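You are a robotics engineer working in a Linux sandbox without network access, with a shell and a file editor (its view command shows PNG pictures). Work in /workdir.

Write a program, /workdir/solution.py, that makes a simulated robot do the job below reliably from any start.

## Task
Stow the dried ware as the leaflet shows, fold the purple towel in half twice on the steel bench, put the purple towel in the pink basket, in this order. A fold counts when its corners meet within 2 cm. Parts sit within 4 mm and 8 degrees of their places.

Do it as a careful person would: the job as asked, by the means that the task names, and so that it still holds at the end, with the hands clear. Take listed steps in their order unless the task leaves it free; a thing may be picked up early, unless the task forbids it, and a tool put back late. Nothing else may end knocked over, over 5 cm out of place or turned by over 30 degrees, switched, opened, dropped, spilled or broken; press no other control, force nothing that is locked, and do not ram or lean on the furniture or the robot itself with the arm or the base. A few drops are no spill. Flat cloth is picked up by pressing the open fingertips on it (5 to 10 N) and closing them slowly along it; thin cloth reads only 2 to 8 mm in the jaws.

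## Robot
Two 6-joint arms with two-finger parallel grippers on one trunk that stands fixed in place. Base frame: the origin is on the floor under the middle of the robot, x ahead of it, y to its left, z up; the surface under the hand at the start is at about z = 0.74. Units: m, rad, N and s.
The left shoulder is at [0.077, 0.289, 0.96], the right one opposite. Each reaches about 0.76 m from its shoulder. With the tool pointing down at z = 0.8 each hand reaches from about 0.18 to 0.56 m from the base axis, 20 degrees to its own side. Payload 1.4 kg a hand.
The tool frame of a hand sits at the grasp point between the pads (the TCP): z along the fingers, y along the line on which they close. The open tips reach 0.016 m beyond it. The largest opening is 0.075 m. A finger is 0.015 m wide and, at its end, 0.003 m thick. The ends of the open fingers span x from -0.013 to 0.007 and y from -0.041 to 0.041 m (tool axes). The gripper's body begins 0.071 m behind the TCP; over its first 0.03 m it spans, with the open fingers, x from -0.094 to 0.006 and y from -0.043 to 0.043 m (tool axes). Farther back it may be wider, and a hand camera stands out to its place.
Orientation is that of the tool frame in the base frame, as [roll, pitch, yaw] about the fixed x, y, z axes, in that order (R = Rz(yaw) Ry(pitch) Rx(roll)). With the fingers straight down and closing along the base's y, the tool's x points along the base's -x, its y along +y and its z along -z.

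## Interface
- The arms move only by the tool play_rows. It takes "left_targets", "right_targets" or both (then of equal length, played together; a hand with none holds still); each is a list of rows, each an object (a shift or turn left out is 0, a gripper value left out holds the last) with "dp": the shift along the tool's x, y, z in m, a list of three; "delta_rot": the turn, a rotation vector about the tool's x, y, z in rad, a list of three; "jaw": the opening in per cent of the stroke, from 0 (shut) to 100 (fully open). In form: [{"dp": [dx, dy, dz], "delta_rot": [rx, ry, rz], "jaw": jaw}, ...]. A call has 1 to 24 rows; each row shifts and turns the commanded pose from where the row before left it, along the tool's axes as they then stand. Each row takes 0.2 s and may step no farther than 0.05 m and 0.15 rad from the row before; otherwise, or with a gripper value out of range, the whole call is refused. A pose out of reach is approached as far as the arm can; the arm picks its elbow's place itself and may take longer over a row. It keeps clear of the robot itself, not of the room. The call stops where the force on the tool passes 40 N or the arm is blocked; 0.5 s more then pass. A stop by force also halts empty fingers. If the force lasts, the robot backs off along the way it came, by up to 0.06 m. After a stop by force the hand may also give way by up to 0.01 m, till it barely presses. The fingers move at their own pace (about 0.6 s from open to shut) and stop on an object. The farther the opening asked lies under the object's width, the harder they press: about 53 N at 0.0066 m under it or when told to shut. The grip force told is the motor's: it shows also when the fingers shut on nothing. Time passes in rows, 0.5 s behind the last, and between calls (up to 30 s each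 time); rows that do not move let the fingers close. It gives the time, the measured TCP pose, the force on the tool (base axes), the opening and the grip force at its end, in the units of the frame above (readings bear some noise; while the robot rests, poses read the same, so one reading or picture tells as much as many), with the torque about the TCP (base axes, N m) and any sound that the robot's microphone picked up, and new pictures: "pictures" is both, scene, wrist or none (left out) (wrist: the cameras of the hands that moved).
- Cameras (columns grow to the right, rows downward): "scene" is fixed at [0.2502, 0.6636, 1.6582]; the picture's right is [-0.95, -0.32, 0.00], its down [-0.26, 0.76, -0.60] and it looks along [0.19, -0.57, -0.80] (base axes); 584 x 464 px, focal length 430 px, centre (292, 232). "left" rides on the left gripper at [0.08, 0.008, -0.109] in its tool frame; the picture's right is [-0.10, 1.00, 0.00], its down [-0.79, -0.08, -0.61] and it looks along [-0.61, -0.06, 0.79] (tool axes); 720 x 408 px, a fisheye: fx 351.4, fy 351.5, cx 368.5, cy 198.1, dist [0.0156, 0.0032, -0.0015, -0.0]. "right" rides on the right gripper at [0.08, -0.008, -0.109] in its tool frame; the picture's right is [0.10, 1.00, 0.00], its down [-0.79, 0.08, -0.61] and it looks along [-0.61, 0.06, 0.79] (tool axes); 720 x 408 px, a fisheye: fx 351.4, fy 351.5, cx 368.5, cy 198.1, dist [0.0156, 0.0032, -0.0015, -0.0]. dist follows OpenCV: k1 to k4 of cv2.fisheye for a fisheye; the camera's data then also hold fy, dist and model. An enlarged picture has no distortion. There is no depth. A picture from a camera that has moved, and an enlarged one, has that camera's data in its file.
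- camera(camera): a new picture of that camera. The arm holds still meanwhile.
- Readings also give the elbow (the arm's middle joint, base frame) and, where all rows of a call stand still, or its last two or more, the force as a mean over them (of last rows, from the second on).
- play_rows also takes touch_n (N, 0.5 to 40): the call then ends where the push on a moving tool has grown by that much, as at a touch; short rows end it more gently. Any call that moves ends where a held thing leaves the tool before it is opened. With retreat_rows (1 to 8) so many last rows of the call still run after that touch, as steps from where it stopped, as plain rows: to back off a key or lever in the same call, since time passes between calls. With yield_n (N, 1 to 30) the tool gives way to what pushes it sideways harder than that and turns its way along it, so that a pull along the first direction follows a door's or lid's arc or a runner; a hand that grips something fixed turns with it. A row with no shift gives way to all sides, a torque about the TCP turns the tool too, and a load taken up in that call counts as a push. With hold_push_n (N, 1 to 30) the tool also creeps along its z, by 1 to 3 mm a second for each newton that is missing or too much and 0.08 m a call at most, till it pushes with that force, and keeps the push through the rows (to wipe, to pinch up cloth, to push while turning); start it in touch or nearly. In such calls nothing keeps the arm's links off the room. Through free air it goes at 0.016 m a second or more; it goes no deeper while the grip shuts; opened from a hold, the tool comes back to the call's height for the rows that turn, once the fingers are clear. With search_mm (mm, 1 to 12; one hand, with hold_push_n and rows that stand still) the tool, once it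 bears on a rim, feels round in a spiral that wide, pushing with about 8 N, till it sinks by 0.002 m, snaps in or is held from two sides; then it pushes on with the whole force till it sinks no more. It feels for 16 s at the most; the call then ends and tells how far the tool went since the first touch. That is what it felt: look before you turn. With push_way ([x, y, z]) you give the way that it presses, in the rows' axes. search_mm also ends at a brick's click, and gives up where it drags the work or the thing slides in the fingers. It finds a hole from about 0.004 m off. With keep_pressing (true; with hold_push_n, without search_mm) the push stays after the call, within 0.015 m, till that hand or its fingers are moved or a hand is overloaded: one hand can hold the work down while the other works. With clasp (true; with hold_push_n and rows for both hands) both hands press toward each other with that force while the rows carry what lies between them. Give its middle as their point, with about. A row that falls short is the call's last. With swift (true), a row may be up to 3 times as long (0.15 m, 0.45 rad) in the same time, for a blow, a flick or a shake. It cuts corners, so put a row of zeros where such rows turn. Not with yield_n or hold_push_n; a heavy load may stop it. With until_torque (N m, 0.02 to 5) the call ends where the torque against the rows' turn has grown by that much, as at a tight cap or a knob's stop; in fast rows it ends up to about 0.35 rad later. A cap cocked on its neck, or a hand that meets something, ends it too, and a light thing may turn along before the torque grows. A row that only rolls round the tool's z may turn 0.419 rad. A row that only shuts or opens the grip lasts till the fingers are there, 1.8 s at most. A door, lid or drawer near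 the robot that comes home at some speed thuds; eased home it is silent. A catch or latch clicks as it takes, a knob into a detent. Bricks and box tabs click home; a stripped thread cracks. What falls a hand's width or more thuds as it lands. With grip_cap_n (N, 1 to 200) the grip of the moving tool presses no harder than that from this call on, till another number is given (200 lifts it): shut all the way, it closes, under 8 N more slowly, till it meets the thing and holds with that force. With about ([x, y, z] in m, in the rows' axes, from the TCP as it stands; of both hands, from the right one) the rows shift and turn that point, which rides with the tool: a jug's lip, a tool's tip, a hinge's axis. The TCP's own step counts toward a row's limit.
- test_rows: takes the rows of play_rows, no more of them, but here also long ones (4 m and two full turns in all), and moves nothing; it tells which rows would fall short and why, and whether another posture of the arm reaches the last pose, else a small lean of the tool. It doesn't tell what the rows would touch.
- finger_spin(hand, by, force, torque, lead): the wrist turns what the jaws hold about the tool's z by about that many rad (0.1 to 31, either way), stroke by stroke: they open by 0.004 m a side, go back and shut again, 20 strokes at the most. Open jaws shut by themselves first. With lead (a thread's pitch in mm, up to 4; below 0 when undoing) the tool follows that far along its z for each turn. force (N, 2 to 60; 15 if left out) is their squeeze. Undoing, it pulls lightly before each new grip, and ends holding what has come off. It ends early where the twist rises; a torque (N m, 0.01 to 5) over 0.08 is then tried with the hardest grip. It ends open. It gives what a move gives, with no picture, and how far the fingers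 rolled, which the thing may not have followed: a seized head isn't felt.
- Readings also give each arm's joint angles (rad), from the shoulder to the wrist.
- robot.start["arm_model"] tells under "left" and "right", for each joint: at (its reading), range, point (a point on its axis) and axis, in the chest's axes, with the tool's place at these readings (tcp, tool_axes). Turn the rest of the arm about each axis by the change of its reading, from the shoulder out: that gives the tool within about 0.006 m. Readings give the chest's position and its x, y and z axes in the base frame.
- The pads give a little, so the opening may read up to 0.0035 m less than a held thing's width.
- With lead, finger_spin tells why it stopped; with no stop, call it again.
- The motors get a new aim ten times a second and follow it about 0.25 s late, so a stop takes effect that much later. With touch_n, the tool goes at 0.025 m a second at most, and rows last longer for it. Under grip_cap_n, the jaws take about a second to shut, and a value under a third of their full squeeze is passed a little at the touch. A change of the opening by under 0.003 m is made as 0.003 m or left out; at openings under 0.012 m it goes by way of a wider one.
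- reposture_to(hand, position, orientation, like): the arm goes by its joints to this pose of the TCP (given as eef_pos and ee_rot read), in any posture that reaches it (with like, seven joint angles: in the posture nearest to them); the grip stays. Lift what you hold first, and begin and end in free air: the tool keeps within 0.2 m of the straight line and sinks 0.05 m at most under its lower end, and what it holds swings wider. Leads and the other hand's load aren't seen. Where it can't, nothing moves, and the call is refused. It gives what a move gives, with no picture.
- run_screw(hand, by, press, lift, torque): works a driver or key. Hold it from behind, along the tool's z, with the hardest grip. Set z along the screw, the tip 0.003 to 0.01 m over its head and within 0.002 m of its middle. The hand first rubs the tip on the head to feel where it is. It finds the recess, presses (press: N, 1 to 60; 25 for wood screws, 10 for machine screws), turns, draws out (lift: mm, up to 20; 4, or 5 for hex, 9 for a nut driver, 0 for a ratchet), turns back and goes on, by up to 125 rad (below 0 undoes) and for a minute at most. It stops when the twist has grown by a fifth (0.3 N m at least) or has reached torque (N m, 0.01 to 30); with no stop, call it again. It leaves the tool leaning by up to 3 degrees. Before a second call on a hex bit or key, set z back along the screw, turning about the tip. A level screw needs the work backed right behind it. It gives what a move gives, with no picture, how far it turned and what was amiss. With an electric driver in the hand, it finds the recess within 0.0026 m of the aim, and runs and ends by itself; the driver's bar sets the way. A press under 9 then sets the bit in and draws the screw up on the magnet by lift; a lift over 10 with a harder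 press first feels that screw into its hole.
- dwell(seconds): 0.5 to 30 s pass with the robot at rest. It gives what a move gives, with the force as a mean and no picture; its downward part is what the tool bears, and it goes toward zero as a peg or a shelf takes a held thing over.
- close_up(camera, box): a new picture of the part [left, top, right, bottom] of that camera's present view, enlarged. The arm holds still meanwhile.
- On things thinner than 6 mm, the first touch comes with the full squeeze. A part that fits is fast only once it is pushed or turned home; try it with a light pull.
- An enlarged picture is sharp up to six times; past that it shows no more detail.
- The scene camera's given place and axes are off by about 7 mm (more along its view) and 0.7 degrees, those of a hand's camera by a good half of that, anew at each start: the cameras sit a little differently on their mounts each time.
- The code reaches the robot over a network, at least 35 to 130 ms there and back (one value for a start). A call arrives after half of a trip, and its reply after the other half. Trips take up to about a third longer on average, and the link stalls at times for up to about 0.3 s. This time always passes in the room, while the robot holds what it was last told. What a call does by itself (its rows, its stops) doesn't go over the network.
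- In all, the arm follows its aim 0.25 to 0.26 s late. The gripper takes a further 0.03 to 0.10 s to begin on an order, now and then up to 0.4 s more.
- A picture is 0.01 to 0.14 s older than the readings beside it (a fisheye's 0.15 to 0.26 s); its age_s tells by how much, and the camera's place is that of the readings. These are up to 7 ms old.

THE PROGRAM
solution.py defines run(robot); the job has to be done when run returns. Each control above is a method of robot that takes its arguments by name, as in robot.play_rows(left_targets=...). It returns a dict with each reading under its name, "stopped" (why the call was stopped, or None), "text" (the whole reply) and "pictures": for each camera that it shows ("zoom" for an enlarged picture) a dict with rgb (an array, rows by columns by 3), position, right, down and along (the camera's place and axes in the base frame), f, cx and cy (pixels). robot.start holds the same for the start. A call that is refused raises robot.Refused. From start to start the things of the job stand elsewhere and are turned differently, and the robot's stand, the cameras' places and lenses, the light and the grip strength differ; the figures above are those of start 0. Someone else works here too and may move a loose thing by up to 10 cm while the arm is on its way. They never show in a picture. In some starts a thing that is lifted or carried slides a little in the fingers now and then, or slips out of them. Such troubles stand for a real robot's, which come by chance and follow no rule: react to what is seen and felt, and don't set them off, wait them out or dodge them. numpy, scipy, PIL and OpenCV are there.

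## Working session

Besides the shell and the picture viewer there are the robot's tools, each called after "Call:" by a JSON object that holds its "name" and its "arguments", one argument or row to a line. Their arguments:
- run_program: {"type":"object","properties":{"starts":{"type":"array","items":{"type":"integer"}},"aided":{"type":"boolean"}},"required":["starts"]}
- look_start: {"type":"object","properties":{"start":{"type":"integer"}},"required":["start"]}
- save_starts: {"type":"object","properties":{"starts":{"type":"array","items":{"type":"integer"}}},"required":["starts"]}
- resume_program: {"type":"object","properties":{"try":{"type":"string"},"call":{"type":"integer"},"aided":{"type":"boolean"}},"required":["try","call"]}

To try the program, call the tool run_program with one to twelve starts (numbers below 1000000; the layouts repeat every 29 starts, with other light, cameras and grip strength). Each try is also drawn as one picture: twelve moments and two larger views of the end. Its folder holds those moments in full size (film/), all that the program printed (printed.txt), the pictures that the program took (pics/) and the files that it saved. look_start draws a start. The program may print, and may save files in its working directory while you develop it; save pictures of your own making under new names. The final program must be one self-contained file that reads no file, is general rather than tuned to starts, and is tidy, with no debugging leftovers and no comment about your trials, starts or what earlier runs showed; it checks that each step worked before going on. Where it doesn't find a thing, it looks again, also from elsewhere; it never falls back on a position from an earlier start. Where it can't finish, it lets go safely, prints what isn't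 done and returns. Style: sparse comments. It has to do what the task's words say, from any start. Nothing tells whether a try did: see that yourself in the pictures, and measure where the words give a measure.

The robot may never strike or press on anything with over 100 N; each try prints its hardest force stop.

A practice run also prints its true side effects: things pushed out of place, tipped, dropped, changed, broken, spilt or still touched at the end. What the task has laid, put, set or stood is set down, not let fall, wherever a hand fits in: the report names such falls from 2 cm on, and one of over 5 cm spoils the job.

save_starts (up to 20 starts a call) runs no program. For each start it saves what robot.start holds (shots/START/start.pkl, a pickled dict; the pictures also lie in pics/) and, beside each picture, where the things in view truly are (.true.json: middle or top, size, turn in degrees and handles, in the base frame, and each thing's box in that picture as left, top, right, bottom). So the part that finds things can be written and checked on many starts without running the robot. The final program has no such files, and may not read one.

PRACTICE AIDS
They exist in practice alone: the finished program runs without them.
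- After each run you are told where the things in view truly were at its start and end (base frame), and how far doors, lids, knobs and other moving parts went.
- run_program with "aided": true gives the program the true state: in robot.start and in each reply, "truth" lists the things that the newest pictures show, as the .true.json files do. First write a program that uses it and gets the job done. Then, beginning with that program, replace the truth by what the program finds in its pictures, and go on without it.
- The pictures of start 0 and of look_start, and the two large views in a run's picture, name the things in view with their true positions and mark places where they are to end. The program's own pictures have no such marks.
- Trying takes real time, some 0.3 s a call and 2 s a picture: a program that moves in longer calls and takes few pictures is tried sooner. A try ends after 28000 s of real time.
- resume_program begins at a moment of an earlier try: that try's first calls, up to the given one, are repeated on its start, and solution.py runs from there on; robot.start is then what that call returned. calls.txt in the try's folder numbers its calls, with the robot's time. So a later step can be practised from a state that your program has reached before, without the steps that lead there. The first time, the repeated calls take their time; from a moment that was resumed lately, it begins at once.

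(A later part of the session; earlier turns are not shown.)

```bash
cd /workdir && cat src/g_shape.py src/dev.py src/h_main.py e8.py e6.py m6.sh t2.sh l4.sh mk.sh
```

```text
SIDE = 0.275
AHEAD, ASIDE = vec(1, 0, 0), vec(0, 1, 0)


def pink(rgb):
    r, g, b = np.moveaxis(cv2.GaussianBlur(rgb, (0, 0), 1).astype(np.float32) + 4, -1, 0)
    return cv2.morphologyEx(((r > 1.35 * g) & (r > 1.1 * b) & (b > 0.95 * g) & (r > 45)).astype(np.uint8), cv2.MORPH_OPEN, np.ones((3, 3))) > 0


def straight(points):
    """The middle of some points, the direction from the first to the last, and how far they stray from that line."""
    middle = points.mean(0)
    way = np.linalg.svd(points - middle, full_matrices=False)[2][0]
    return middle, way * np.sign(way @ (points[-1] - points[0])), np.abs(np.cross(points - middle, way)[:, 2]).max()


def crossing(a, way_a, b, way_b):
    return a + way_a * np.cross(b - a, way_b)[2] / (np.cross(way_a, way_b)[2] + 1e-12)


class Corner:
    """A corner of an outline, with the edges that leave it clockwise and anticlockwise."""

    def __init__(self, shape, index):
        (a, self.back, stray_a), (b, self.forth, stray_b) = (
            straight(shape.outline.take(index + s * np.arange(5, 29), 0, mode="wrap")) for s in (-1, 1))
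        self.index, self.p = index, crossing(a, self.back, b, self.forth)
        self.angle = np.degrees(np.arccos(np.clip(self.back @ self.forth, -1, 1)))
        self.blunt = np.linalg.norm(shape.outline - self.p, axis=1).min()
        self.stray = max(stray_a, stray_b)
        self.raised = (np.linalg.norm(shape.disputed - self.p, axis=1) < 0.025).sum() * Shape.CELL ** 2 / 0.05
        self.doubt = abs(self.angle - 90) / 40 + (self.blunt + self.stray + self.raised) / 0.012


class Shape:
    """The patch of a colour on a level: what some pictures show in that colour, and none in another."""

    CELL, HALF = 0.001, 300

    def __init__(self, views, around, colour=purple, z=BENCH + 0.003):
        self.origin = at(around, z) - self.HALF * self.CELL * vec(1, 1, 0)
        cells = self.places(np.dstack(np.indices((2 * self.HALF,) * 2)))
        yes, no = np.zeros((2, *cells.shape[:2]), bool)
        for view in views:
            u = view.project(cells)
            seen = view.sees(u) & (sample(view.room, u) > 0)
            coloured = sample(colour(view.rgb).astype(np.float32), u) > 0.5
            yes, no = yes | (seen & coloured), no | (seen & ~coloured)
        patch = cv2.morphologyEx((yes & ~no).astype(np.uint8), cv2.MORPH_CLOSE, np.ones((3, 3)))
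        outline = max(cv2.findContours(patch, cv2.RETR_EXTERNAL, cv2.CHAIN_APPROX_NONE)[0], key=cv2.contourArea, default=None)
        self.area = 0.0 if outline is None else cv2.contourArea(outline) * self.CELL ** 2
        if self.area < 0.001:
            raise Again("it is not in view")
        filled = cv2.drawContours(np.zeros_like(patch), [outline], 0, 1, -1)
        self.middle = self.places(np.argwhere(filled).mean(0))
        self.disputed = self.places(np.argwhere(yes & no & (filled == 0)))
        outline = ndimage.gaussian_filter1d(outline[:, 0, ::-1].astype(float), 1.5, axis=0, mode="wrap")
        length = np.r_[0, np.linalg.norm(np.diff(outline, axis=0), axis=1).cumsum()]
        outline = np.c_[[np.interp(np.arange(0, length[-1]), length, v) for v in outline.T]].T
        self.sure = ndimage.maximum_filter(no, 5)[tuple(outline.round().astype(int).T)]
        self.outline = self.places(outline)

    def places(self, cells):
        return self.origin + self.CELL * cells @ np.eye(3)[:2]

    def corners(self):
        """The outline's outward corners, anticlockwise."""
        before, after = (unit(np.roll(self.outline, 22 * s, 0) - np.roll(self.outline, 3 * s, 0)) for s in (1, -1))
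        bend = np.arctan2(np.cross(after, before)[:, 2], -(before * after).sum(1))
        peaks = (bend > 0.8) & (bend == ndimage.maximum_filter1d(bend, 31, mode="wrap"))
        peaks &= ndimage.minimum_filter1d(self.sure, 45, mode="wrap")
        return [Corner(self, i) for i in np.flatnonzero(peaks)]

    def box(self):
        """The middle, axes and sides (the longer first) of the least rectangle around it."""
        middle, sides, angle = cv2.minAreaRect(self.outline[:, :2].astype(np.float32))
        return at(middle, BENCH), about(UP, angle + 90 * (sides[0] < sides[1])), np.sort(sides)[::-1]

import pickle, os, time
np.set_printoptions(precision=4,suppress=True,linewidth=200)
LOGF=open('log.txt','w')
def log(*a):
    print(*a,file=LOGF,flush=True)
def state(b,tag='',arms=None):
    for a in arms or b.arms:
        p,R=a.pose; g=a.goal()
        log('%6.1f'%b.reply['time_s'],tag,a.side[0],p,'err',np.round((p-g[0])*1000,1),np.round(np.degrees(turn_of(R@g[1].T)),1),'F',a.force,'gap',a.gap,b.reply[a.side+'_grip_force'],b.reply['stopped'] or '')
def things(rep,name): return [t for t in rep.get('truth',[]) if name in t['name']]
class Tape:
    "records every call, so that a run can be replayed offline"
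    def __init__(s,robot): s.r=robot; s.start=robot.start; s.calls=[]; s.Refused=robot.Refused; s.truth={}
    def __getattr__(s,name):
        def f(**k):
            r=getattr(s.r,name)(**k); s.calls.append((name,k,dict(r,pictures={c:dict(p,rgb=None) for c,p in r.get('pictures',{}).items()}))); s.last=r
            if r.get('stopped'): log('   STOP',name,r['stopped'])
            return r
        return f
    def save(s): pickle.dump((s.start,s.calls),open('tape.pkl','wb'))
def szoom(robot,P,w):
    c=Camera(robot.start['pictures']['scene'])
    u,v=c.project(P); w=w*c.f[0]/np.linalg.norm(P-c.p); h=w*464/584
    u=np.clip(u,w/2,584-w/2); v=np.clip(v,h/2,464-h/2)
    return robot.close_up(camera='scene',box=[int(u-w/2),int(v-h/2),int(u+w/2),int(v+h/2)])
def wzoom(room,view,P,w):
    u,v=view.project(P); h=min(w,400); u=np.clip(u,w/2,720-w/2); v=np.clip(v,h/2,408-h/2)
    return View(room.robot.close_up(camera=view.arm.side,box=[int(u-w/2),int(v-h/2),int(u+w/2),int(v+h/2)])['pictures']['zoom'],view.arm)
def report(room):
    for a in room.body.arms:
        log(a.side,'off',np.degrees(a.x[:6]).round(2),'foot',(a.x[6:9]*1e3).round(1),np.degrees(a.x[9:11]).round(2),'mount',(a.x[11:14]*1e3).round(1),np.degrees(a.x[14:17]).round(2),'sag',np.degrees(a.x[17:]).round(2))
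    log(' '.join(v.arm.side[0]+':'+''.join(t.kind.name[0] for t in v.marks) for v in room.views))
    log([(t.kind.name,*np.round(t.p[:2]*1e3).astype(int).tolist()) for t in room.things])
STANDXY=[]
def tr(rep,kind,near):
    for t in things(rep,'stand'): STANDXY[:]=[vec(*t['centre'][:2],.74)+(0,.1247,0)]
    T=things(rep,{'bowl':'bowl','small basin':'small nest','large basin':'large nest'}[kind.name])
    if T and STANDXY:
        T=sorted(T,key=lambda t:np.linalg.norm(vec(*t['centre'])-near-(0,0,.2)) if dist(t['centre'],near)<.12 else 9)[:1]
        log('   TRUE',[(np.round((vec(*t['centre'])-STANDXY[0])*1e3,1).tolist(),t['tilt']) for t in T])

def tru(rep,last=2):
    for t in things(rep,'stand'): STANDXY[:]=[vec(*t['centre'][:2],.74)+(0,.1247,0)]
    T=[t for t in rep.get('truth',[]) if ('bowl' in t['name'] or 'basin' in t['name']) and STANDXY and dist(t['centre'],STANDXY[0])<.03]
    T.sort(key=lambda t:t['centre'][2]+(-.02 if 'large' in t['name'] else -.01 if 'small' in t['name'] else 0))
    return ' '.join('%s(%.0f %.0f %.0f|%d,%.0f)'%(t['name'][0].upper(),*((vec(*t['centre'])-STANDXY[0])*1e3-(0,0,t['size'][2]*500)),t['tilt'],(t['yaw']+11.25)%22.5-11.25) for t in T[-last:])
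def checkpoint(name,robot,obj):
    room=obj if isinstance(obj,Room) else obj.room; r=room.robot
    room.robot=room.body.robot=room.body.left.robot=room.body.right.robot=None
    for v in room.views: v.shed()
    import types,sys
    class P(pickle.Pickler):
        def persistent_id(s,o):
            if isinstance(o,(type,Kind)):
                for k,v in G.items():
                    if v is o: return k
    P(open(name+'.ck','wb')).dump(obj); log('checkpoint',name,len(robot.calls))
    room.robot=room.body.robot=room.body.left.robot=room.body.right.robot=r
def restore(path,robot):
    class U(pickle.Unpickler):
        def persistent_load(s,k): return G[k]
    obj=U(open(path,'rb')).load(); room=obj if isinstance(obj,Room) else obj.room
    room.robot=room.body.robot=room.body.left.robot=room.body.right.robot=robot
    return obj
G=globals()
def lnear(rep,p):
    T=things(rep,'ladle'); return min(T,key=lambda t:np.linalg.norm(vec(*t['centre'])-p)) if T else None
def ltru(rep,p):
    t=lnear(rep,p); return t and '(%.0f %.0f %.0f) yaw %d tilt %d'%(*(vec(*t['centre'])*1e3),t['yaw'],t['tilt'])
LCENTRE=vec(.09,0,.009)
def lerr(rep,l):
    t=lnear(rep,l.point(*LCENTRE))
    return t and 'err%s yaw %d/%d tilt %d/%.0f'%(((l.point(*LCENTRE)-t['centre'])*1e3).round(0),t['yaw'],bearing(l.R[:,0]),t['tilt'],np.degrees(np.arccos((l.R@CUP_AXES)[2,2])))
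def htru(rep):
    for t in things(rep,'stand'): STANDXY[:]=[vec(*t['centre'][:2],.74)+(0,.1247,0)]
    return ' '.join('(%.0f %.0f %.0f|%d,%d)'%(*((vec(*t['centre'])-STANDXY[0])*1e3),t['yaw'],t['tilt']) for t in things(rep,'ladle') if t['centre'][2]>.82)
def variant(tag):
    i=0
    while True:
        try: os.mkdir('/workdir/var/%s_%d'%(tag,i)); return i
        except FileExistsError: i+=1
def towel(rep,room):
    for t in things(rep,'stand'): STANDXY[:]=[vec(*t['centre'][:2],.74)+(0,.1242,0)]
    T=things(rep,'towel')
    if T: return np.array(T[0]['own_corners'])+at(room.stand.p-STANDXY[0],0),T[0]
    return None,None
def tlog(tag,rep,room):
    c,t=towel(rep,room)
    log('%6.1f'%room.body.reply['time_s'],tag,t and ' | '.join('%.0f %.0f %.0f'%tuple((p-(0,0,.74))*1e3) for p in c)+' open %.2f top %.0f'%(t['lies_open'],(t['top_z']-.74)*1e3),'gap',*['%.1f'%(a.gap*1e3) for a in room.body.arms]); return c
def resumed(robot,path):
    room=restore(path,robot); b=room.body; b.take(robot.start)
    for a in b.arms: a.aim=a.read_pose()
    STANDXY[:]=[room.sxy]; return room
def tipzoom(room,arm,w=260,name=None):
    cam=Camera(dict(rgb=np.zeros((408,720,3)),f=351.4,cx=360,cy=204,dist=[.0156,.0032,-.0015,0]),*arm.camera_in_hand()); u,v=cam.project(vec(0,0,.012))
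    return room.robot.close_up(camera=arm.side,box=[int(u-w/2),int(max(0,v-w/2)),int(u+w/2),int(max(0,v-w/2)+w)])
TUNE={}; SHOTS=[]
def keep(tag,job,views,shape):
    c=tlog(tag,job.room.robot.last,job.room) if tag=='see' else towel(job.room.robot.last,job.room)[0]
    if tag=='see' and c is not None: log('   GAPS',gaps(c))
    SHOTS.append([dict(tag=tag,data=dict(v.data,rgb=cv2.imencode('.png',v.rgb)[1]),p=v.p,R=v.R,hand=v.hand,gap=v.gap,truth=c,around=shape.middle) for v in views])
def gaps(c):
    d=np.linalg.norm((c[:,None]-c)[...,:2],axis=2)
    return ' '.join('%s%s(%.0f %.0f %.0f)'%('ABCD'[i],'ABCD'[j],*((c[j]-c[i])*1e3)) for i in range(4) for j in range(i+1,4) if d[i,j]<.07)
def rel(tag,p,job,way,across,which):
    c=towel(job.room.robot.last,job.room)[0]
    if c is not None: log('   REL',tag,' '.join('%s(%.0f %.0f %.0f)'%(k,(c['ABCD'.index(k)]-p)@way*1e3,(c['ABCD'.index(k)]-p)@across*1e3,(c['ABCD'.index(k)][2]-.74)*1e3) for k in which))
def own(job,facing):
    c,t=towel(job.room.robot.last,job.room); R=about(UP,-facing-90)
    return t and ' '.join('%s(%.0f %.0f %.0f)'%('ABCD'[j],*(R@(c[j]-c[0])*1e3)) for j in (1,2,3))+' top %.0f MAX %.0f'%((t['top_z']-.74)*1e3,np.linalg.norm(c[:,None]-c,axis=2).max()*1e3)
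def peek(job,arm,P,az,tilt,distance=.16,w=150):
    "a close side view of a place"
    p,R=job.room.vantage(arm,P,tool(az,tilt),distance,28)
    job.travel(arm,p,R,.86,jaw=OPEN,rest=3); v=job.room.snap(arm); u=v.project(P); h=w
    x,y=np.clip(u[0],w/2,720-w/2),np.clip(u[1],h/2,408-h/2)
    return job.room.robot.close_up(camera=arm.side,box=[int(x-w/2),int(y-h/2),int(x+w/2),int(y+h/2)])
def ytru(rep,thing):
    T=[t for t in rep.get('truth',[]) if ('bowl' in t['name'] or 'basin' in t['name'])]
    if not T or thing.kind is LADLE: return ''
    t=min(T,key=lambda t:np.linalg.norm(vec(*t['centre'])-thing.point(0,0,.027)))
    return 'yawerr %.1f'%((t['yaw']-bearing(thing.R[:,0])+11.25)%22.5-11.25)
def quick(room):
    "clears the left tray without looking"
    st=Stacking(room); b=room.body; arm=b.left; st.park(b.right); st.look_at_ring(arm,24,-90)
    for i,t in enumerate(sorted([t for t in room.all_of(BOWL) if t.p[1]>room.stand.p[1]],key=lambda t:dist(t.p,room.stand.p))):
        seat=at(room.stand.p,BENCH+.012+.012*i); high=BENCH+.08+.012*i
        p,R=pinch_pose(t,*st.plan(arm,t,seat))
        st.travel(arm,p-.03*R[:,2]+.02*UP,R,.88,jaw=AJAR+.008,rest=2); t=st.relocate(room.look(arm),t); p,R=pinch_pose(t,*st.plan(arm,t,seat))
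        b.move({arm:[(p-.02*R[:,2],R),(p,R)]},step=.015,rest=1); b.grip([arm],0,3)
        held=(BOWL,R.T@(t.p-p),R.T@t.R); room.forget(t); arm.burden=.2
        first=st.holding(arm,held,at(t.p,high)); spin=st.best_spin(arm,held,seat,high); last=st.holding(arm,held,at(seat,high),spin)
        b.move({arm:[first,last,st.holding(arm,held,seat+.006*UP,spin)]},step=.03,rest=1)
        b.grip([arm],.016,1); arm.burden=0; b.move({arm:[(arm.goal()[0]-.025*arm.R[:,2],None),(arm.goal()[0]-.03*arm.R[:,2]+.04*UP,None)]},step=.02)
    st.park(arm)


STEPS = (("stacking the basins and bowls", Stacking), ("hanging the ladles", Hanging),
         ("folding the towel and putting it in the basket", Folding))


def surveyed(body):
    for swing in (0, 12, -12):
        with suppress(Again):
            room = Room(body)
            room.survey(swing)
            return room
    raise GiveUp("the stand and the ware were not found")


def clear_hands(room):
    job = Job(room)
    for arm in sorted(room.body.arms, key=lambda arm: arm.p[2]):
        if arm.p[2] < 0.86:
            job.withdraw(arm)
        with suppress(Again):
            job.park(arm, jaw=OPEN)


def run(robot):
    body, room, steps = Robot(robot), None, list(STEPS)
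    try:
        room = surveyed(body)
        while steps:
            steps[0][1](room).run()
            steps.pop(0)
        print("Done: the ware is stowed, and the towel lies folded in the basket.")
    except (GiveUp, Again) as why:
        print(f"Stopped, because {why}. Not done: {'; '.join(name for name, _ in steps)}.")
    if room:
        clear_hands(room)
def run(robot):
  robot=Tape(robot); T0=time.time(); TUNE.update(F); V=variant(CK); TUNE.update(X['v'][V%len(X['v'])]); log(V,X['v'][V%len(X['v'])])
  try:
    b=Robot(robot); room=surveyed(b)
    for c in robot.calls: towel(c[2],room)
    room.sxy=STANDXY[0]
    quick(room); b.dwell(); checkpoint('room',robot,room)
    Folding(room).run()
  except (Again,GiveUp) as e: log('END',e,b.reply['text'][b.reply['text'].find('hand out')-6:][:200])
  finally: log('wall',time.time()-T0,'cpu',time.process_time()); robot.save(); pickle.dump(SHOTS,open('shots.pkl','wb'))
def run(robot):
  robot=Tape(robot); TUNE.update(F); TUNE.update(X)
  try:
    room=resumed(robot,'/workdir/runs/%s/room.ck'%CK); b=room.body; job=Folding(room); log(X,'rim',job.rim)
    job.run()
  except (Again,GiveUp) as e: log('END',e,b.reply['text'][b.reply['text'].find('hand out')-6:][:200])
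  finally: pickle.dump(SHOTS,open('shots.pkl','wb'))
#!/bin/bash
# m6.sh 058_start1 'dict(zoom=1)'
cat tune.py > /tmp/e.py; echo "CK='$1'; X=dict($2)" >> /tmp/e.py; cat ${3:-e6.py} >> /tmp/e.py; ./mk.sh /tmp/e.py
#!/bin/bash
n=${1:-$(ls runs | tail -1 | cut -c1-3)}
for d in $(for x in runs/${n}_*; do echo "$(head -1 $x/log.txt | cut -d' ' -f1) $x"; done | sort -n | cut -d' ' -f2); do echo "== ${d:5} $(head -1 $d/log.txt | cut -c1-70)"; sed -n '/ far \[/,$p;/END/p' $d/log.txt | grep -E "${2:-GAPS|REL (gap|end|depth|far)|CYC (bef|aft)|AGAIN|END|slide| len }" | sed -e 's/^ *//' -e 's/GAPS //' -e 's/REL //' -e 's/CYC //' -e 's/^far \[.*\] \([0-9.]* [0-9.]* len\)/far \1/' | cut -c1-130; done; date
#!/bin/bash
# l4.sh cols width top bottom : zooms of the last run, cropped
d=$(ls -d runs/* | tail -1); echo $d; cat $d/log.txt | sed -e 's/^ *//' -e 's/REL //' | cut -c1-150; python3 - $d $@ <<'G'
import sys,glob,cv2
from mont import mont
d=sys.argv[1]; a=[float(x) for x in sys.argv[2:]]+[3,380,0,1][len(sys.argv)-2:]
fs=sorted(glob.glob(d+'/pics/*zoom.png')); ims=[]; w=int(a[1])
for f in fs:
    im=cv2.imread(f); im=(255*(im/255.)**.7).astype('uint8'); im=cv2.resize(im,(w,int(w*im.shape[0]/im.shape[1])),interpolation=cv2.INTER_AREA)
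    im=cv2.copyMakeBorder(im,0,w,0,0,cv2.BORDER_CONSTANT)[:w]; ims.append(im[int(a[2]*w):int(a[3]*w)])
if ims: cv2.imwrite('v/a.png',mont(ims,int(a[0]),1,labels=[f[-12:-9] for f in fs]))
G
date
#!/bin/bash
# dev build: core + dev helpers + e.py
cat src/[a-h]_*.py src/dev.py ${1:-e.py} > solution.py; python3 -m py_compile solution.py
```

```bash
cd /workdir && cat src/a_core.py src/b_arm.py
```

```text
"""Stows the ware on its stand, folds the towel twice and puts it in the basket."""
from contextlib import suppress
from itertools import product

import cv2
import numpy as np
from scipy import ndimage
from scipy.optimize import least_squares
from scipy.spatial.transform import Rotation

BENCH = 0.74
TIP = 0.016
OPEN = 0.075
BOWLS, LADLES = 6, 3
UP = np.array([0.0, 0.0, 1.0])


class GiveUp(Exception):
    """A step cannot be finished."""


    """An attempt went wrong; it may work after a new look."""


def vec(*a):
    return np.array(a, float)


def at(p, z):
    return vec(p[0], p[1], z)


def unit(v):
    v = np.asarray(v, float)
    return v / (np.linalg.norm(v, axis=-1, keepdims=True) + 1e-12)


def dist(a, b):
    return float(np.hypot(a[0] - b[0], a[1] - b[1]))


def heading(deg):
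    return vec(np.cos(np.radians(deg)), np.sin(np.radians(deg)), 0)


def bearing(v):
    return float(np.degrees(np.arctan2(v[1], v[0])))


def wrap(deg):
    return (deg + 180) % 360 - 180


def turn(v):
    return cv2.Rodrigues(np.asarray(v, float).reshape(3, 1))[0]


def turn_of(R):
    return Rotation.from_matrix(R).as_rotvec()


def about(axis, deg):
    return turn(unit(axis) * np.radians(deg))


def tool(az=0.0, tilt=0.0, roll=0.0):
    """Tool axes: fingers leaning by tilt from straight down toward az, then rolled."""
    return about(UP, az) @ about((0, 1, 0), -tilt) @ about(UP, roll) @ np.diag([-1.0, 1.0, -1.0])


class Chain:
    """An arm's geometry; angles are the six real joints."""

    AXIS_AT = np.array([[0.06, 0, 0], [0.08, 0, 0], [0.08, 0, 0.264],
                        [0.325, 0, 0.324], [0.399, 0, 0.324], [0.434, 0, 0.324]])
    TCP_AT = vec(0.5653, 0, 0.28)
    TCP_AXES = np.array([[0, 0, 1.0], [0, 1, 0], [-1, 0, 0]])
    ZERO = vec(0, 0, np.pi / 2, 0, np.pi / 2, 0)
    MASSES = ((1.3, vec(0.08, 0, 0.13)), (0.9, vec(0.2, 0, 0.315)), (0.45, vec(0.38, 0, 0.35)),
              (0.4, vec(0.42, 0, 0.325)), (0.7, vec(0.49, 0, 0.31)))

    def __init__(self, side, start):
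        self.sign = s = 1 if side == "left" else -1
        self.origin = np.round(start["chest position"], 3) + vec(0, 0.3 * s, 0)
        self.axes = np.array([[0, 0, -s], [0, 1, 0], [0, 1, 0], [0, 1, 0], [0, 0, s], [-s, 0, 0]], float)
        self.range = np.delete(np.array(start["arm_model"][side]["range"]), 2, axis=0)

    def frames(self, q):
        R, t, out = np.eye(3), self.origin, []
        for point, axis, angle in zip(self.AXIS_AT, self.axes, q - self.ZERO):
            r = turn(axis * angle)
            t, R = t + R @ (point - r @ point), R @ r
            out.append((t, R))
        return out

    def pose(self, q):
        t, R = self.frames(q)[-1]
        return t + R @ self.TCP_AT, R @ self.TCP_AXES

    def load(self, q, burden=0.0):
        """Torque of the arm's weight and a mass in its hand at each joint."""
        frames, torque = self.frames(q), np.zeros(6)
        mass, moment = burden, burden * (frames[5][0] + frames[5][1] @ self.TCP_AT)
        for i in range(5, 0, -1):
            (t, R), (m, centre) = frames[i], self.MASSES[i - 1]
            mass, moment = mass + m, moment + m * (t + R @ centre)
            lever, axis = moment - mass * (t + R @ self.AXIS_AT[i]), R @ self.axes[i]
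            torque[i] = 9.81 * (axis[1] * lever[0] - axis[0] * lever[1])
        return torque

    def solve(self, p, R):
        """Joint angles for a pose, and how far (rad) the elbow is from straight; below 0: out of reach."""
        w = p - 0.1663 * R[:, 2] - 0.044 * R[:, 0] - self.origin - self.AXIS_AT[0]
        az = np.arctan2(w[1], w[0])
        out, side = vec(np.cos(az), np.sin(az), 0), vec(-np.sin(az), np.cos(az), 0)
        z = R[:, 2]
        yaw, pitch = np.arcsin(np.clip(z @ side, -1, 1)), np.arctan2(-z[2], z @ out)
        r, h = w @ out - 0.074 * np.cos(pitch) - 0.02, w[2] + 0.074 * np.sin(pitch)
        a, b, d = 0.264, 0.2522, np.hypot(r, h)
        shoulder = np.pi / 2 - np.arctan2(h, r) - np.arccos(np.clip((a * a + d * d - b * b) / (2 * a * d), -1, 1))
        elbow = np.pi + 0.2402 - np.arccos(np.clip((a * a + b * b - d * d) / (2 * a * b), -1, 1))
        x0 = -(out * np.sin(pitch) + UP * np.cos(pitch))
        roll = np.arctan2(R[:, 0] @ np.cross(z, x0), R[:, 0] @ x0)
        q = vec(-self.sign * az, shoulder, elbow, pitch - shoulder - elbow + np.pi / 2,
                np.pi / 2 + self.sign * yaw, -self.sign * roll)
        return q, 12 * (a + b - d)


class Camera:
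    """A picture with the place and axes (right, down, along) it was taken from."""

    def __init__(self, data, p=None, R=None):
        self.data, self.rgb = data, data["rgb"]
        self.p = np.array(data["position"], float) if p is None else p
        if R is None:
            u, _, v = np.linalg.svd(np.c_[data["right"], data["down"], data["along"]])
            R = u @ v
        self.R = R
        self.f = vec(data["f"], data.get("fy", data["f"]))
        self.centre = vec(data["cx"], data["cy"])
        self.dist = data.get("dist")
        self.size = vec(*self.rgb.shape[1::-1])

    def _bend(self, t):
        k, t2 = self.dist, t * t
        return t * (1 + t2 * (k[0] + t2 * (k[1] + t2 * (k[2] + t2 * k[3]))))

    def project(self, points):
        d = (np.asarray(points, float) - self.p) @ self.R
        if self.dist is None:
            return self.centre + self.f * d[..., :2] / np.maximum(d[..., 2:], 1e-4)
        r = np.hypot(d[..., :1], d[..., 1:2]) + 1e-12
        return self.centre + self.f * d[..., :2] / r * self._bend(np.arctan2(r, d[..., 2:]))

    def rays(self, pixels):
        m = (np.asarray(pixels, float) - self.centre) / self.f
        if self.dist is None:
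            return unit(np.concatenate([m, np.ones_like(m[..., :1])], -1)) @ self.R.T
        t = r = np.hypot(m[..., :1], m[..., 1:]) + 1e-12
        for _ in range(6):
            t = t + r - self._bend(t)
        return np.concatenate([m / r * np.sin(t), np.cos(t)], -1) @ self.R.T

    def on_level(self, pixels, z):
        d = self.rays(pixels)
        return self.p + d * ((z - self.p[2]) / np.minimum(d[..., 2:], -1e-3))

    def sees(self, pixels, margin=3):
        return np.all((pixels > margin) & (pixels < self.size - margin), axis=-1)


def sample(image, pixels):
    flat = np.asarray(pixels, np.float32).reshape(-1, 2)
    grid = np.r_[flat, np.zeros((-len(flat) % 512 or 512, 2), np.float32)].reshape(-1, 512, 2) - 0.5
    out = cv2.remap(image, grid[..., 0], grid[..., 1], cv2.INTER_LINEAR, borderMode=cv2.BORDER_REPLICATE)
    return out.reshape((-1,) + image.shape[2:])[:len(flat)].reshape(np.shape(pixels)[:-1] + image.shape[2:])


class Arm:
    """One arm. All poses given to it and read from it are true ones, by its calibration."""

    # Joint offsets, shift and lean of the foot, shift and turn of the camera on its mount, sag per N m.
    MEAN = np.radians(np.r_[0, -0.4, np.zeros(8), -0.7, np.zeros(6), 0.075, 0.14, 0.45])
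    SPREAD = np.r_[[0.01, 0.017, 0.017, 0.05, 0.04, 0.06], [0.015] * 3, [0.005] * 2, [0.004] * 3, [0.005] * 3,
                   np.radians([0.03, 0.06, 0.2])]

    def __init__(self, robot, side):
        self.robot, self.side = robot, side
        self.chain = Chain(side, robot.start)
        self.sign = self.chain.sign
        self.foot = self.chain.origin + Chain.AXIS_AT[0]
        self.x, self.mean, self.spread = self.MEAN.copy(), self.MEAN, self.SPREAD
        self.slack = np.zeros(6)
        self.burden = 0.0
        self.reply = robot.start
        self.aim = self.read_pose()
        cam = Camera(robot.start["pictures"][side])
        self.mount = self.aim[1].T @ (cam.p - self.aim[0]), self.aim[1].T @ cam.R

    def read_pose(self):
        return (np.array(self.reply[self.side + "_eef_pos"], float),
                Rotation.from_euler("xyz", self.reply[self.side + "_ee_rot"]).as_matrix())

    @property
    def q(self):
        return np.delete(np.array(self.reply[self.side + "_joint angles"], float), 2)

    @property
    def gap(self):
        return self.reply[self.side + "_finger_gap"]

    @property
    def force(self):
        return np.array(self.reply[self.side + "_force"], float)

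    @property
    def pose(self):
        return self.true_pose(self.q)

    @property
    def p(self):
        return self.pose[0]

    @property
    def R(self):
        return self.pose[1]

    def bent(self, load, slack):
        return self.x[:6] + np.r_[0, self.x[17:20], 0, 0] * load + slack

    def lean(self):
        return turn(np.r_[self.x[9:11], 0])

    def placed(self, p, R):
        """From the chain's frame to the room."""
        lean = self.lean()
        return self.foot + self.x[6:9] + (p - self.foot) @ lean.T, lean @ R

    def true_pose(self, q):
        return self.placed(*self.chain.pose(q + self.bent(self.chain.load(q, self.burden), self.slack)))

    def camera_in_hand(self):
        return self.mount[0] + self.x[11:14], turn(self.x[14:17]) @ self.mount[1]

    def solve(self, p, R):
        """Motor angles for a true pose, and the room (rad) left to the limits."""
        lean = self.lean()
        q, stretch = self.chain.solve(self.foot + (p - self.foot - self.x[6:9]) @ lean, lean.T @ R)
        q = q - self.bent(self.chain.load(q, self.burden), self.slack)
        return q, min((q - self.chain.range[:, 0]).min(), (self.chain.range[:, 1] - q).min(), stretch)

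    def spare(self, p, R):
        return self.solve(p, R)[1]

    def goal(self):
        """The true pose that the present command stands for."""
        return self.true_pose(self.chain.solve(*self.aim)[0])

    def azimuth(self, p):
        return bearing(np.asarray(p, float)[:2] - self.foot[:2])

    def leaned(self, p, R, spare=0.03):
        """The pose, leaned outward no more than its reach needs."""
        axis = np.cross(heading(self.azimuth(p)), UP)
        for lean in range(0, 50, 2):
            if self.spare(p, about(axis, lean) @ R) > spare:
                return p, about(axis, lean) @ R
        raise Again(f"the {self.side} hand cannot reach {np.round(p, 3)}")

    def midway(self, a, b):
        """The pose halfway between two, turned the way round that the wrist can go."""
        return (a[0] + b[0]) / 2, self.true_pose((self.solve(*a)[0] + self.solve(*b)[0]) / 2)[1]

    def row_to(self, aim, jaw=None):
        (p0, R0), (p1, R1) = self.aim, aim
        self.aim = aim
        row = {"dp": (R0.T @ (p1 - p0)).tolist(), "delta_rot": turn_of(R0.T @ R1).tolist()}
        if jaw is not None:
            row["jaw"] = float(np.clip(jaw / OPEN * 100, 0, 100))
        return row


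def steps_between(a, b, step, angle):
    return max(1, int(np.ceil(max(np.linalg.norm(b[0] - a[0]) / step,
                                  np.linalg.norm(turn_of(a[1].T @ b[1])) / angle) - 1e-6)))


def blend(a, b, t):
    return a[0] + (b[0] - a[0]) * t, a[1] @ turn(turn_of(a[1].T @ b[1]) * t)


class Robot:
    """Both arms; plays paths of true poses."""

    def __init__(self, robot):
        self.robot = robot
        self.left, self.right = self.arms = Arm(robot, "left"), Arm(robot, "right")
        self.reply = robot.start

    def take(self, reply):
        self.reply = self.left.reply = self.right.reply = reply
        return reply

    def play(self, rows, **options):
        """rows: {arm: list}. Tells whether it ended at a touch that was asked for; other stops raise Again."""
        count = len(next(iter(rows.values())))
        size = int(np.ceil(count / np.ceil(count / 24)))
        for i in range(0, count, size):
            try:
                reply = self.take(self.robot.play_rows(
                    **{arm.side + "_targets": r[i:i + size] for arm, r in rows.items()}, **options))
                stopped = reply["stopped"] or ("out of reach" if "hand out of reach" in reply["text"] else None)
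            except self.robot.Refused as why:
                stopped = f"refused: {why}"
            if stopped:
                for arm in rows:
                    arm.aim = arm.read_pose()
                if "as much as was asked" in stopped:
                    return True
                raise Again(stopped)
        for arm in rows:
            if "hold_push_n" in options or np.linalg.norm(arm.read_pose()[0] - arm.aim[0]) > 0.02:
                arm.aim = arm.read_pose()
        return False

    def aims(self, paths, step, angle):
        """Commands along paths {arm: [(p, R), ...]} of equal length; R None keeps the axes."""
        now, aims = {arm: arm.goal() for arm in paths}, []
        for legs in zip(*paths.values()):
            to = {arm: (np.asarray(p, float), now[arm][1] if R is None else R) for arm, (p, R) in zip(paths, legs)}
            stages = [to]
            if any(np.linalg.norm(turn_of(now[arm][1].T @ to[arm][1])) > 1.6 for arm in paths):
                stages = [{arm: arm.midway(now[arm], to[arm]) for arm in paths}, to]
            for to in stages:
                n = max(steps_between(now[arm], to[arm], step, angle) for arm in paths)
                aims += [{arm: arm.chain.pose(arm.solve(*arm.leaned(*blend(now[arm], to[arm], (i + 1) / n)))[0])
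                          for arm in paths} for i in range(n)]
                now = to
        return aims

    def can(self, paths):
        """Whether the arms can follow these paths without meeting the trunk or each other."""
        kept = {arm: arm.aim for arm in paths}
        try:
            aims = self.aims(paths, 0.035, 0.12)
            aims = aims[::-1][::int(np.ceil(len(aims) / 24))][::-1]
            rows = {arm.side + "_targets": [arm.row_to(aim[arm]) for aim in aims] for arm in paths}
            return "fall short" not in self.robot.test_rows(**rows)["text"]
        except (Again, self.robot.Refused):
            return False
        finally:
            for arm in paths:
                arm.aim = kept[arm]

    def move(self, paths, step=0.035, angle=0.12, jaw=None, rest=0, **options):
        rows = {arm: [] for arm in paths}
        for aims in self.aims(paths, step, angle):
            n = max(steps_between(arm.aim, aim, 0.049, 0.147) for arm, aim in aims.items())
            for arm, aim in aims.items():
                rows[arm] += [arm.row_to(blend(arm.aim, aim, 1 / (n - i)), jaw) for i in range(n)]
        for arm in paths:
            rows[arm] += [{}] * rest
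        return self.play(rows, **options)

    def go(self, arm, p, R=None, **options):
        return self.move({arm: [(p, R)]}, **options)

    def shift(self, arm, by, **options):
        return self.go(arm, arm.goal()[0] + by, **options)

    def trim(self, arm, p, R, within=0.001, tries=3):
        """Corrects the command till the soft joints have brought the hand to a pose."""
        for _ in range(tries):
            (at_p, at_R), (aim_p, aim_R) = arm.pose, arm.goal()
            if np.linalg.norm(p - at_p) < within and np.linalg.norm(turn_of(R @ at_R.T)) < 0.02:
                break
            self.go(arm, aim_p + p - at_p, R @ at_R.T @ aim_R, step=0.01, rest=1)

    def grip(self, arms, gap, rows=1, by=0 * UP, **options):
        """Brings the jaws to a gap, in so many even rows, while the hands shift by a little."""
        return self.play({arm: [arm.row_to((arm.aim[0] + arm.aim[1] @ arm.R.T @ by / rows, arm.aim[1]), g)
                                for g in np.linspace(arm.gap, gap, rows + 1)[1:]] for arm in arms}, **options)

    def dwell(self, seconds=0.5):
        return self.take(self.robot.dwell(seconds=seconds))
```

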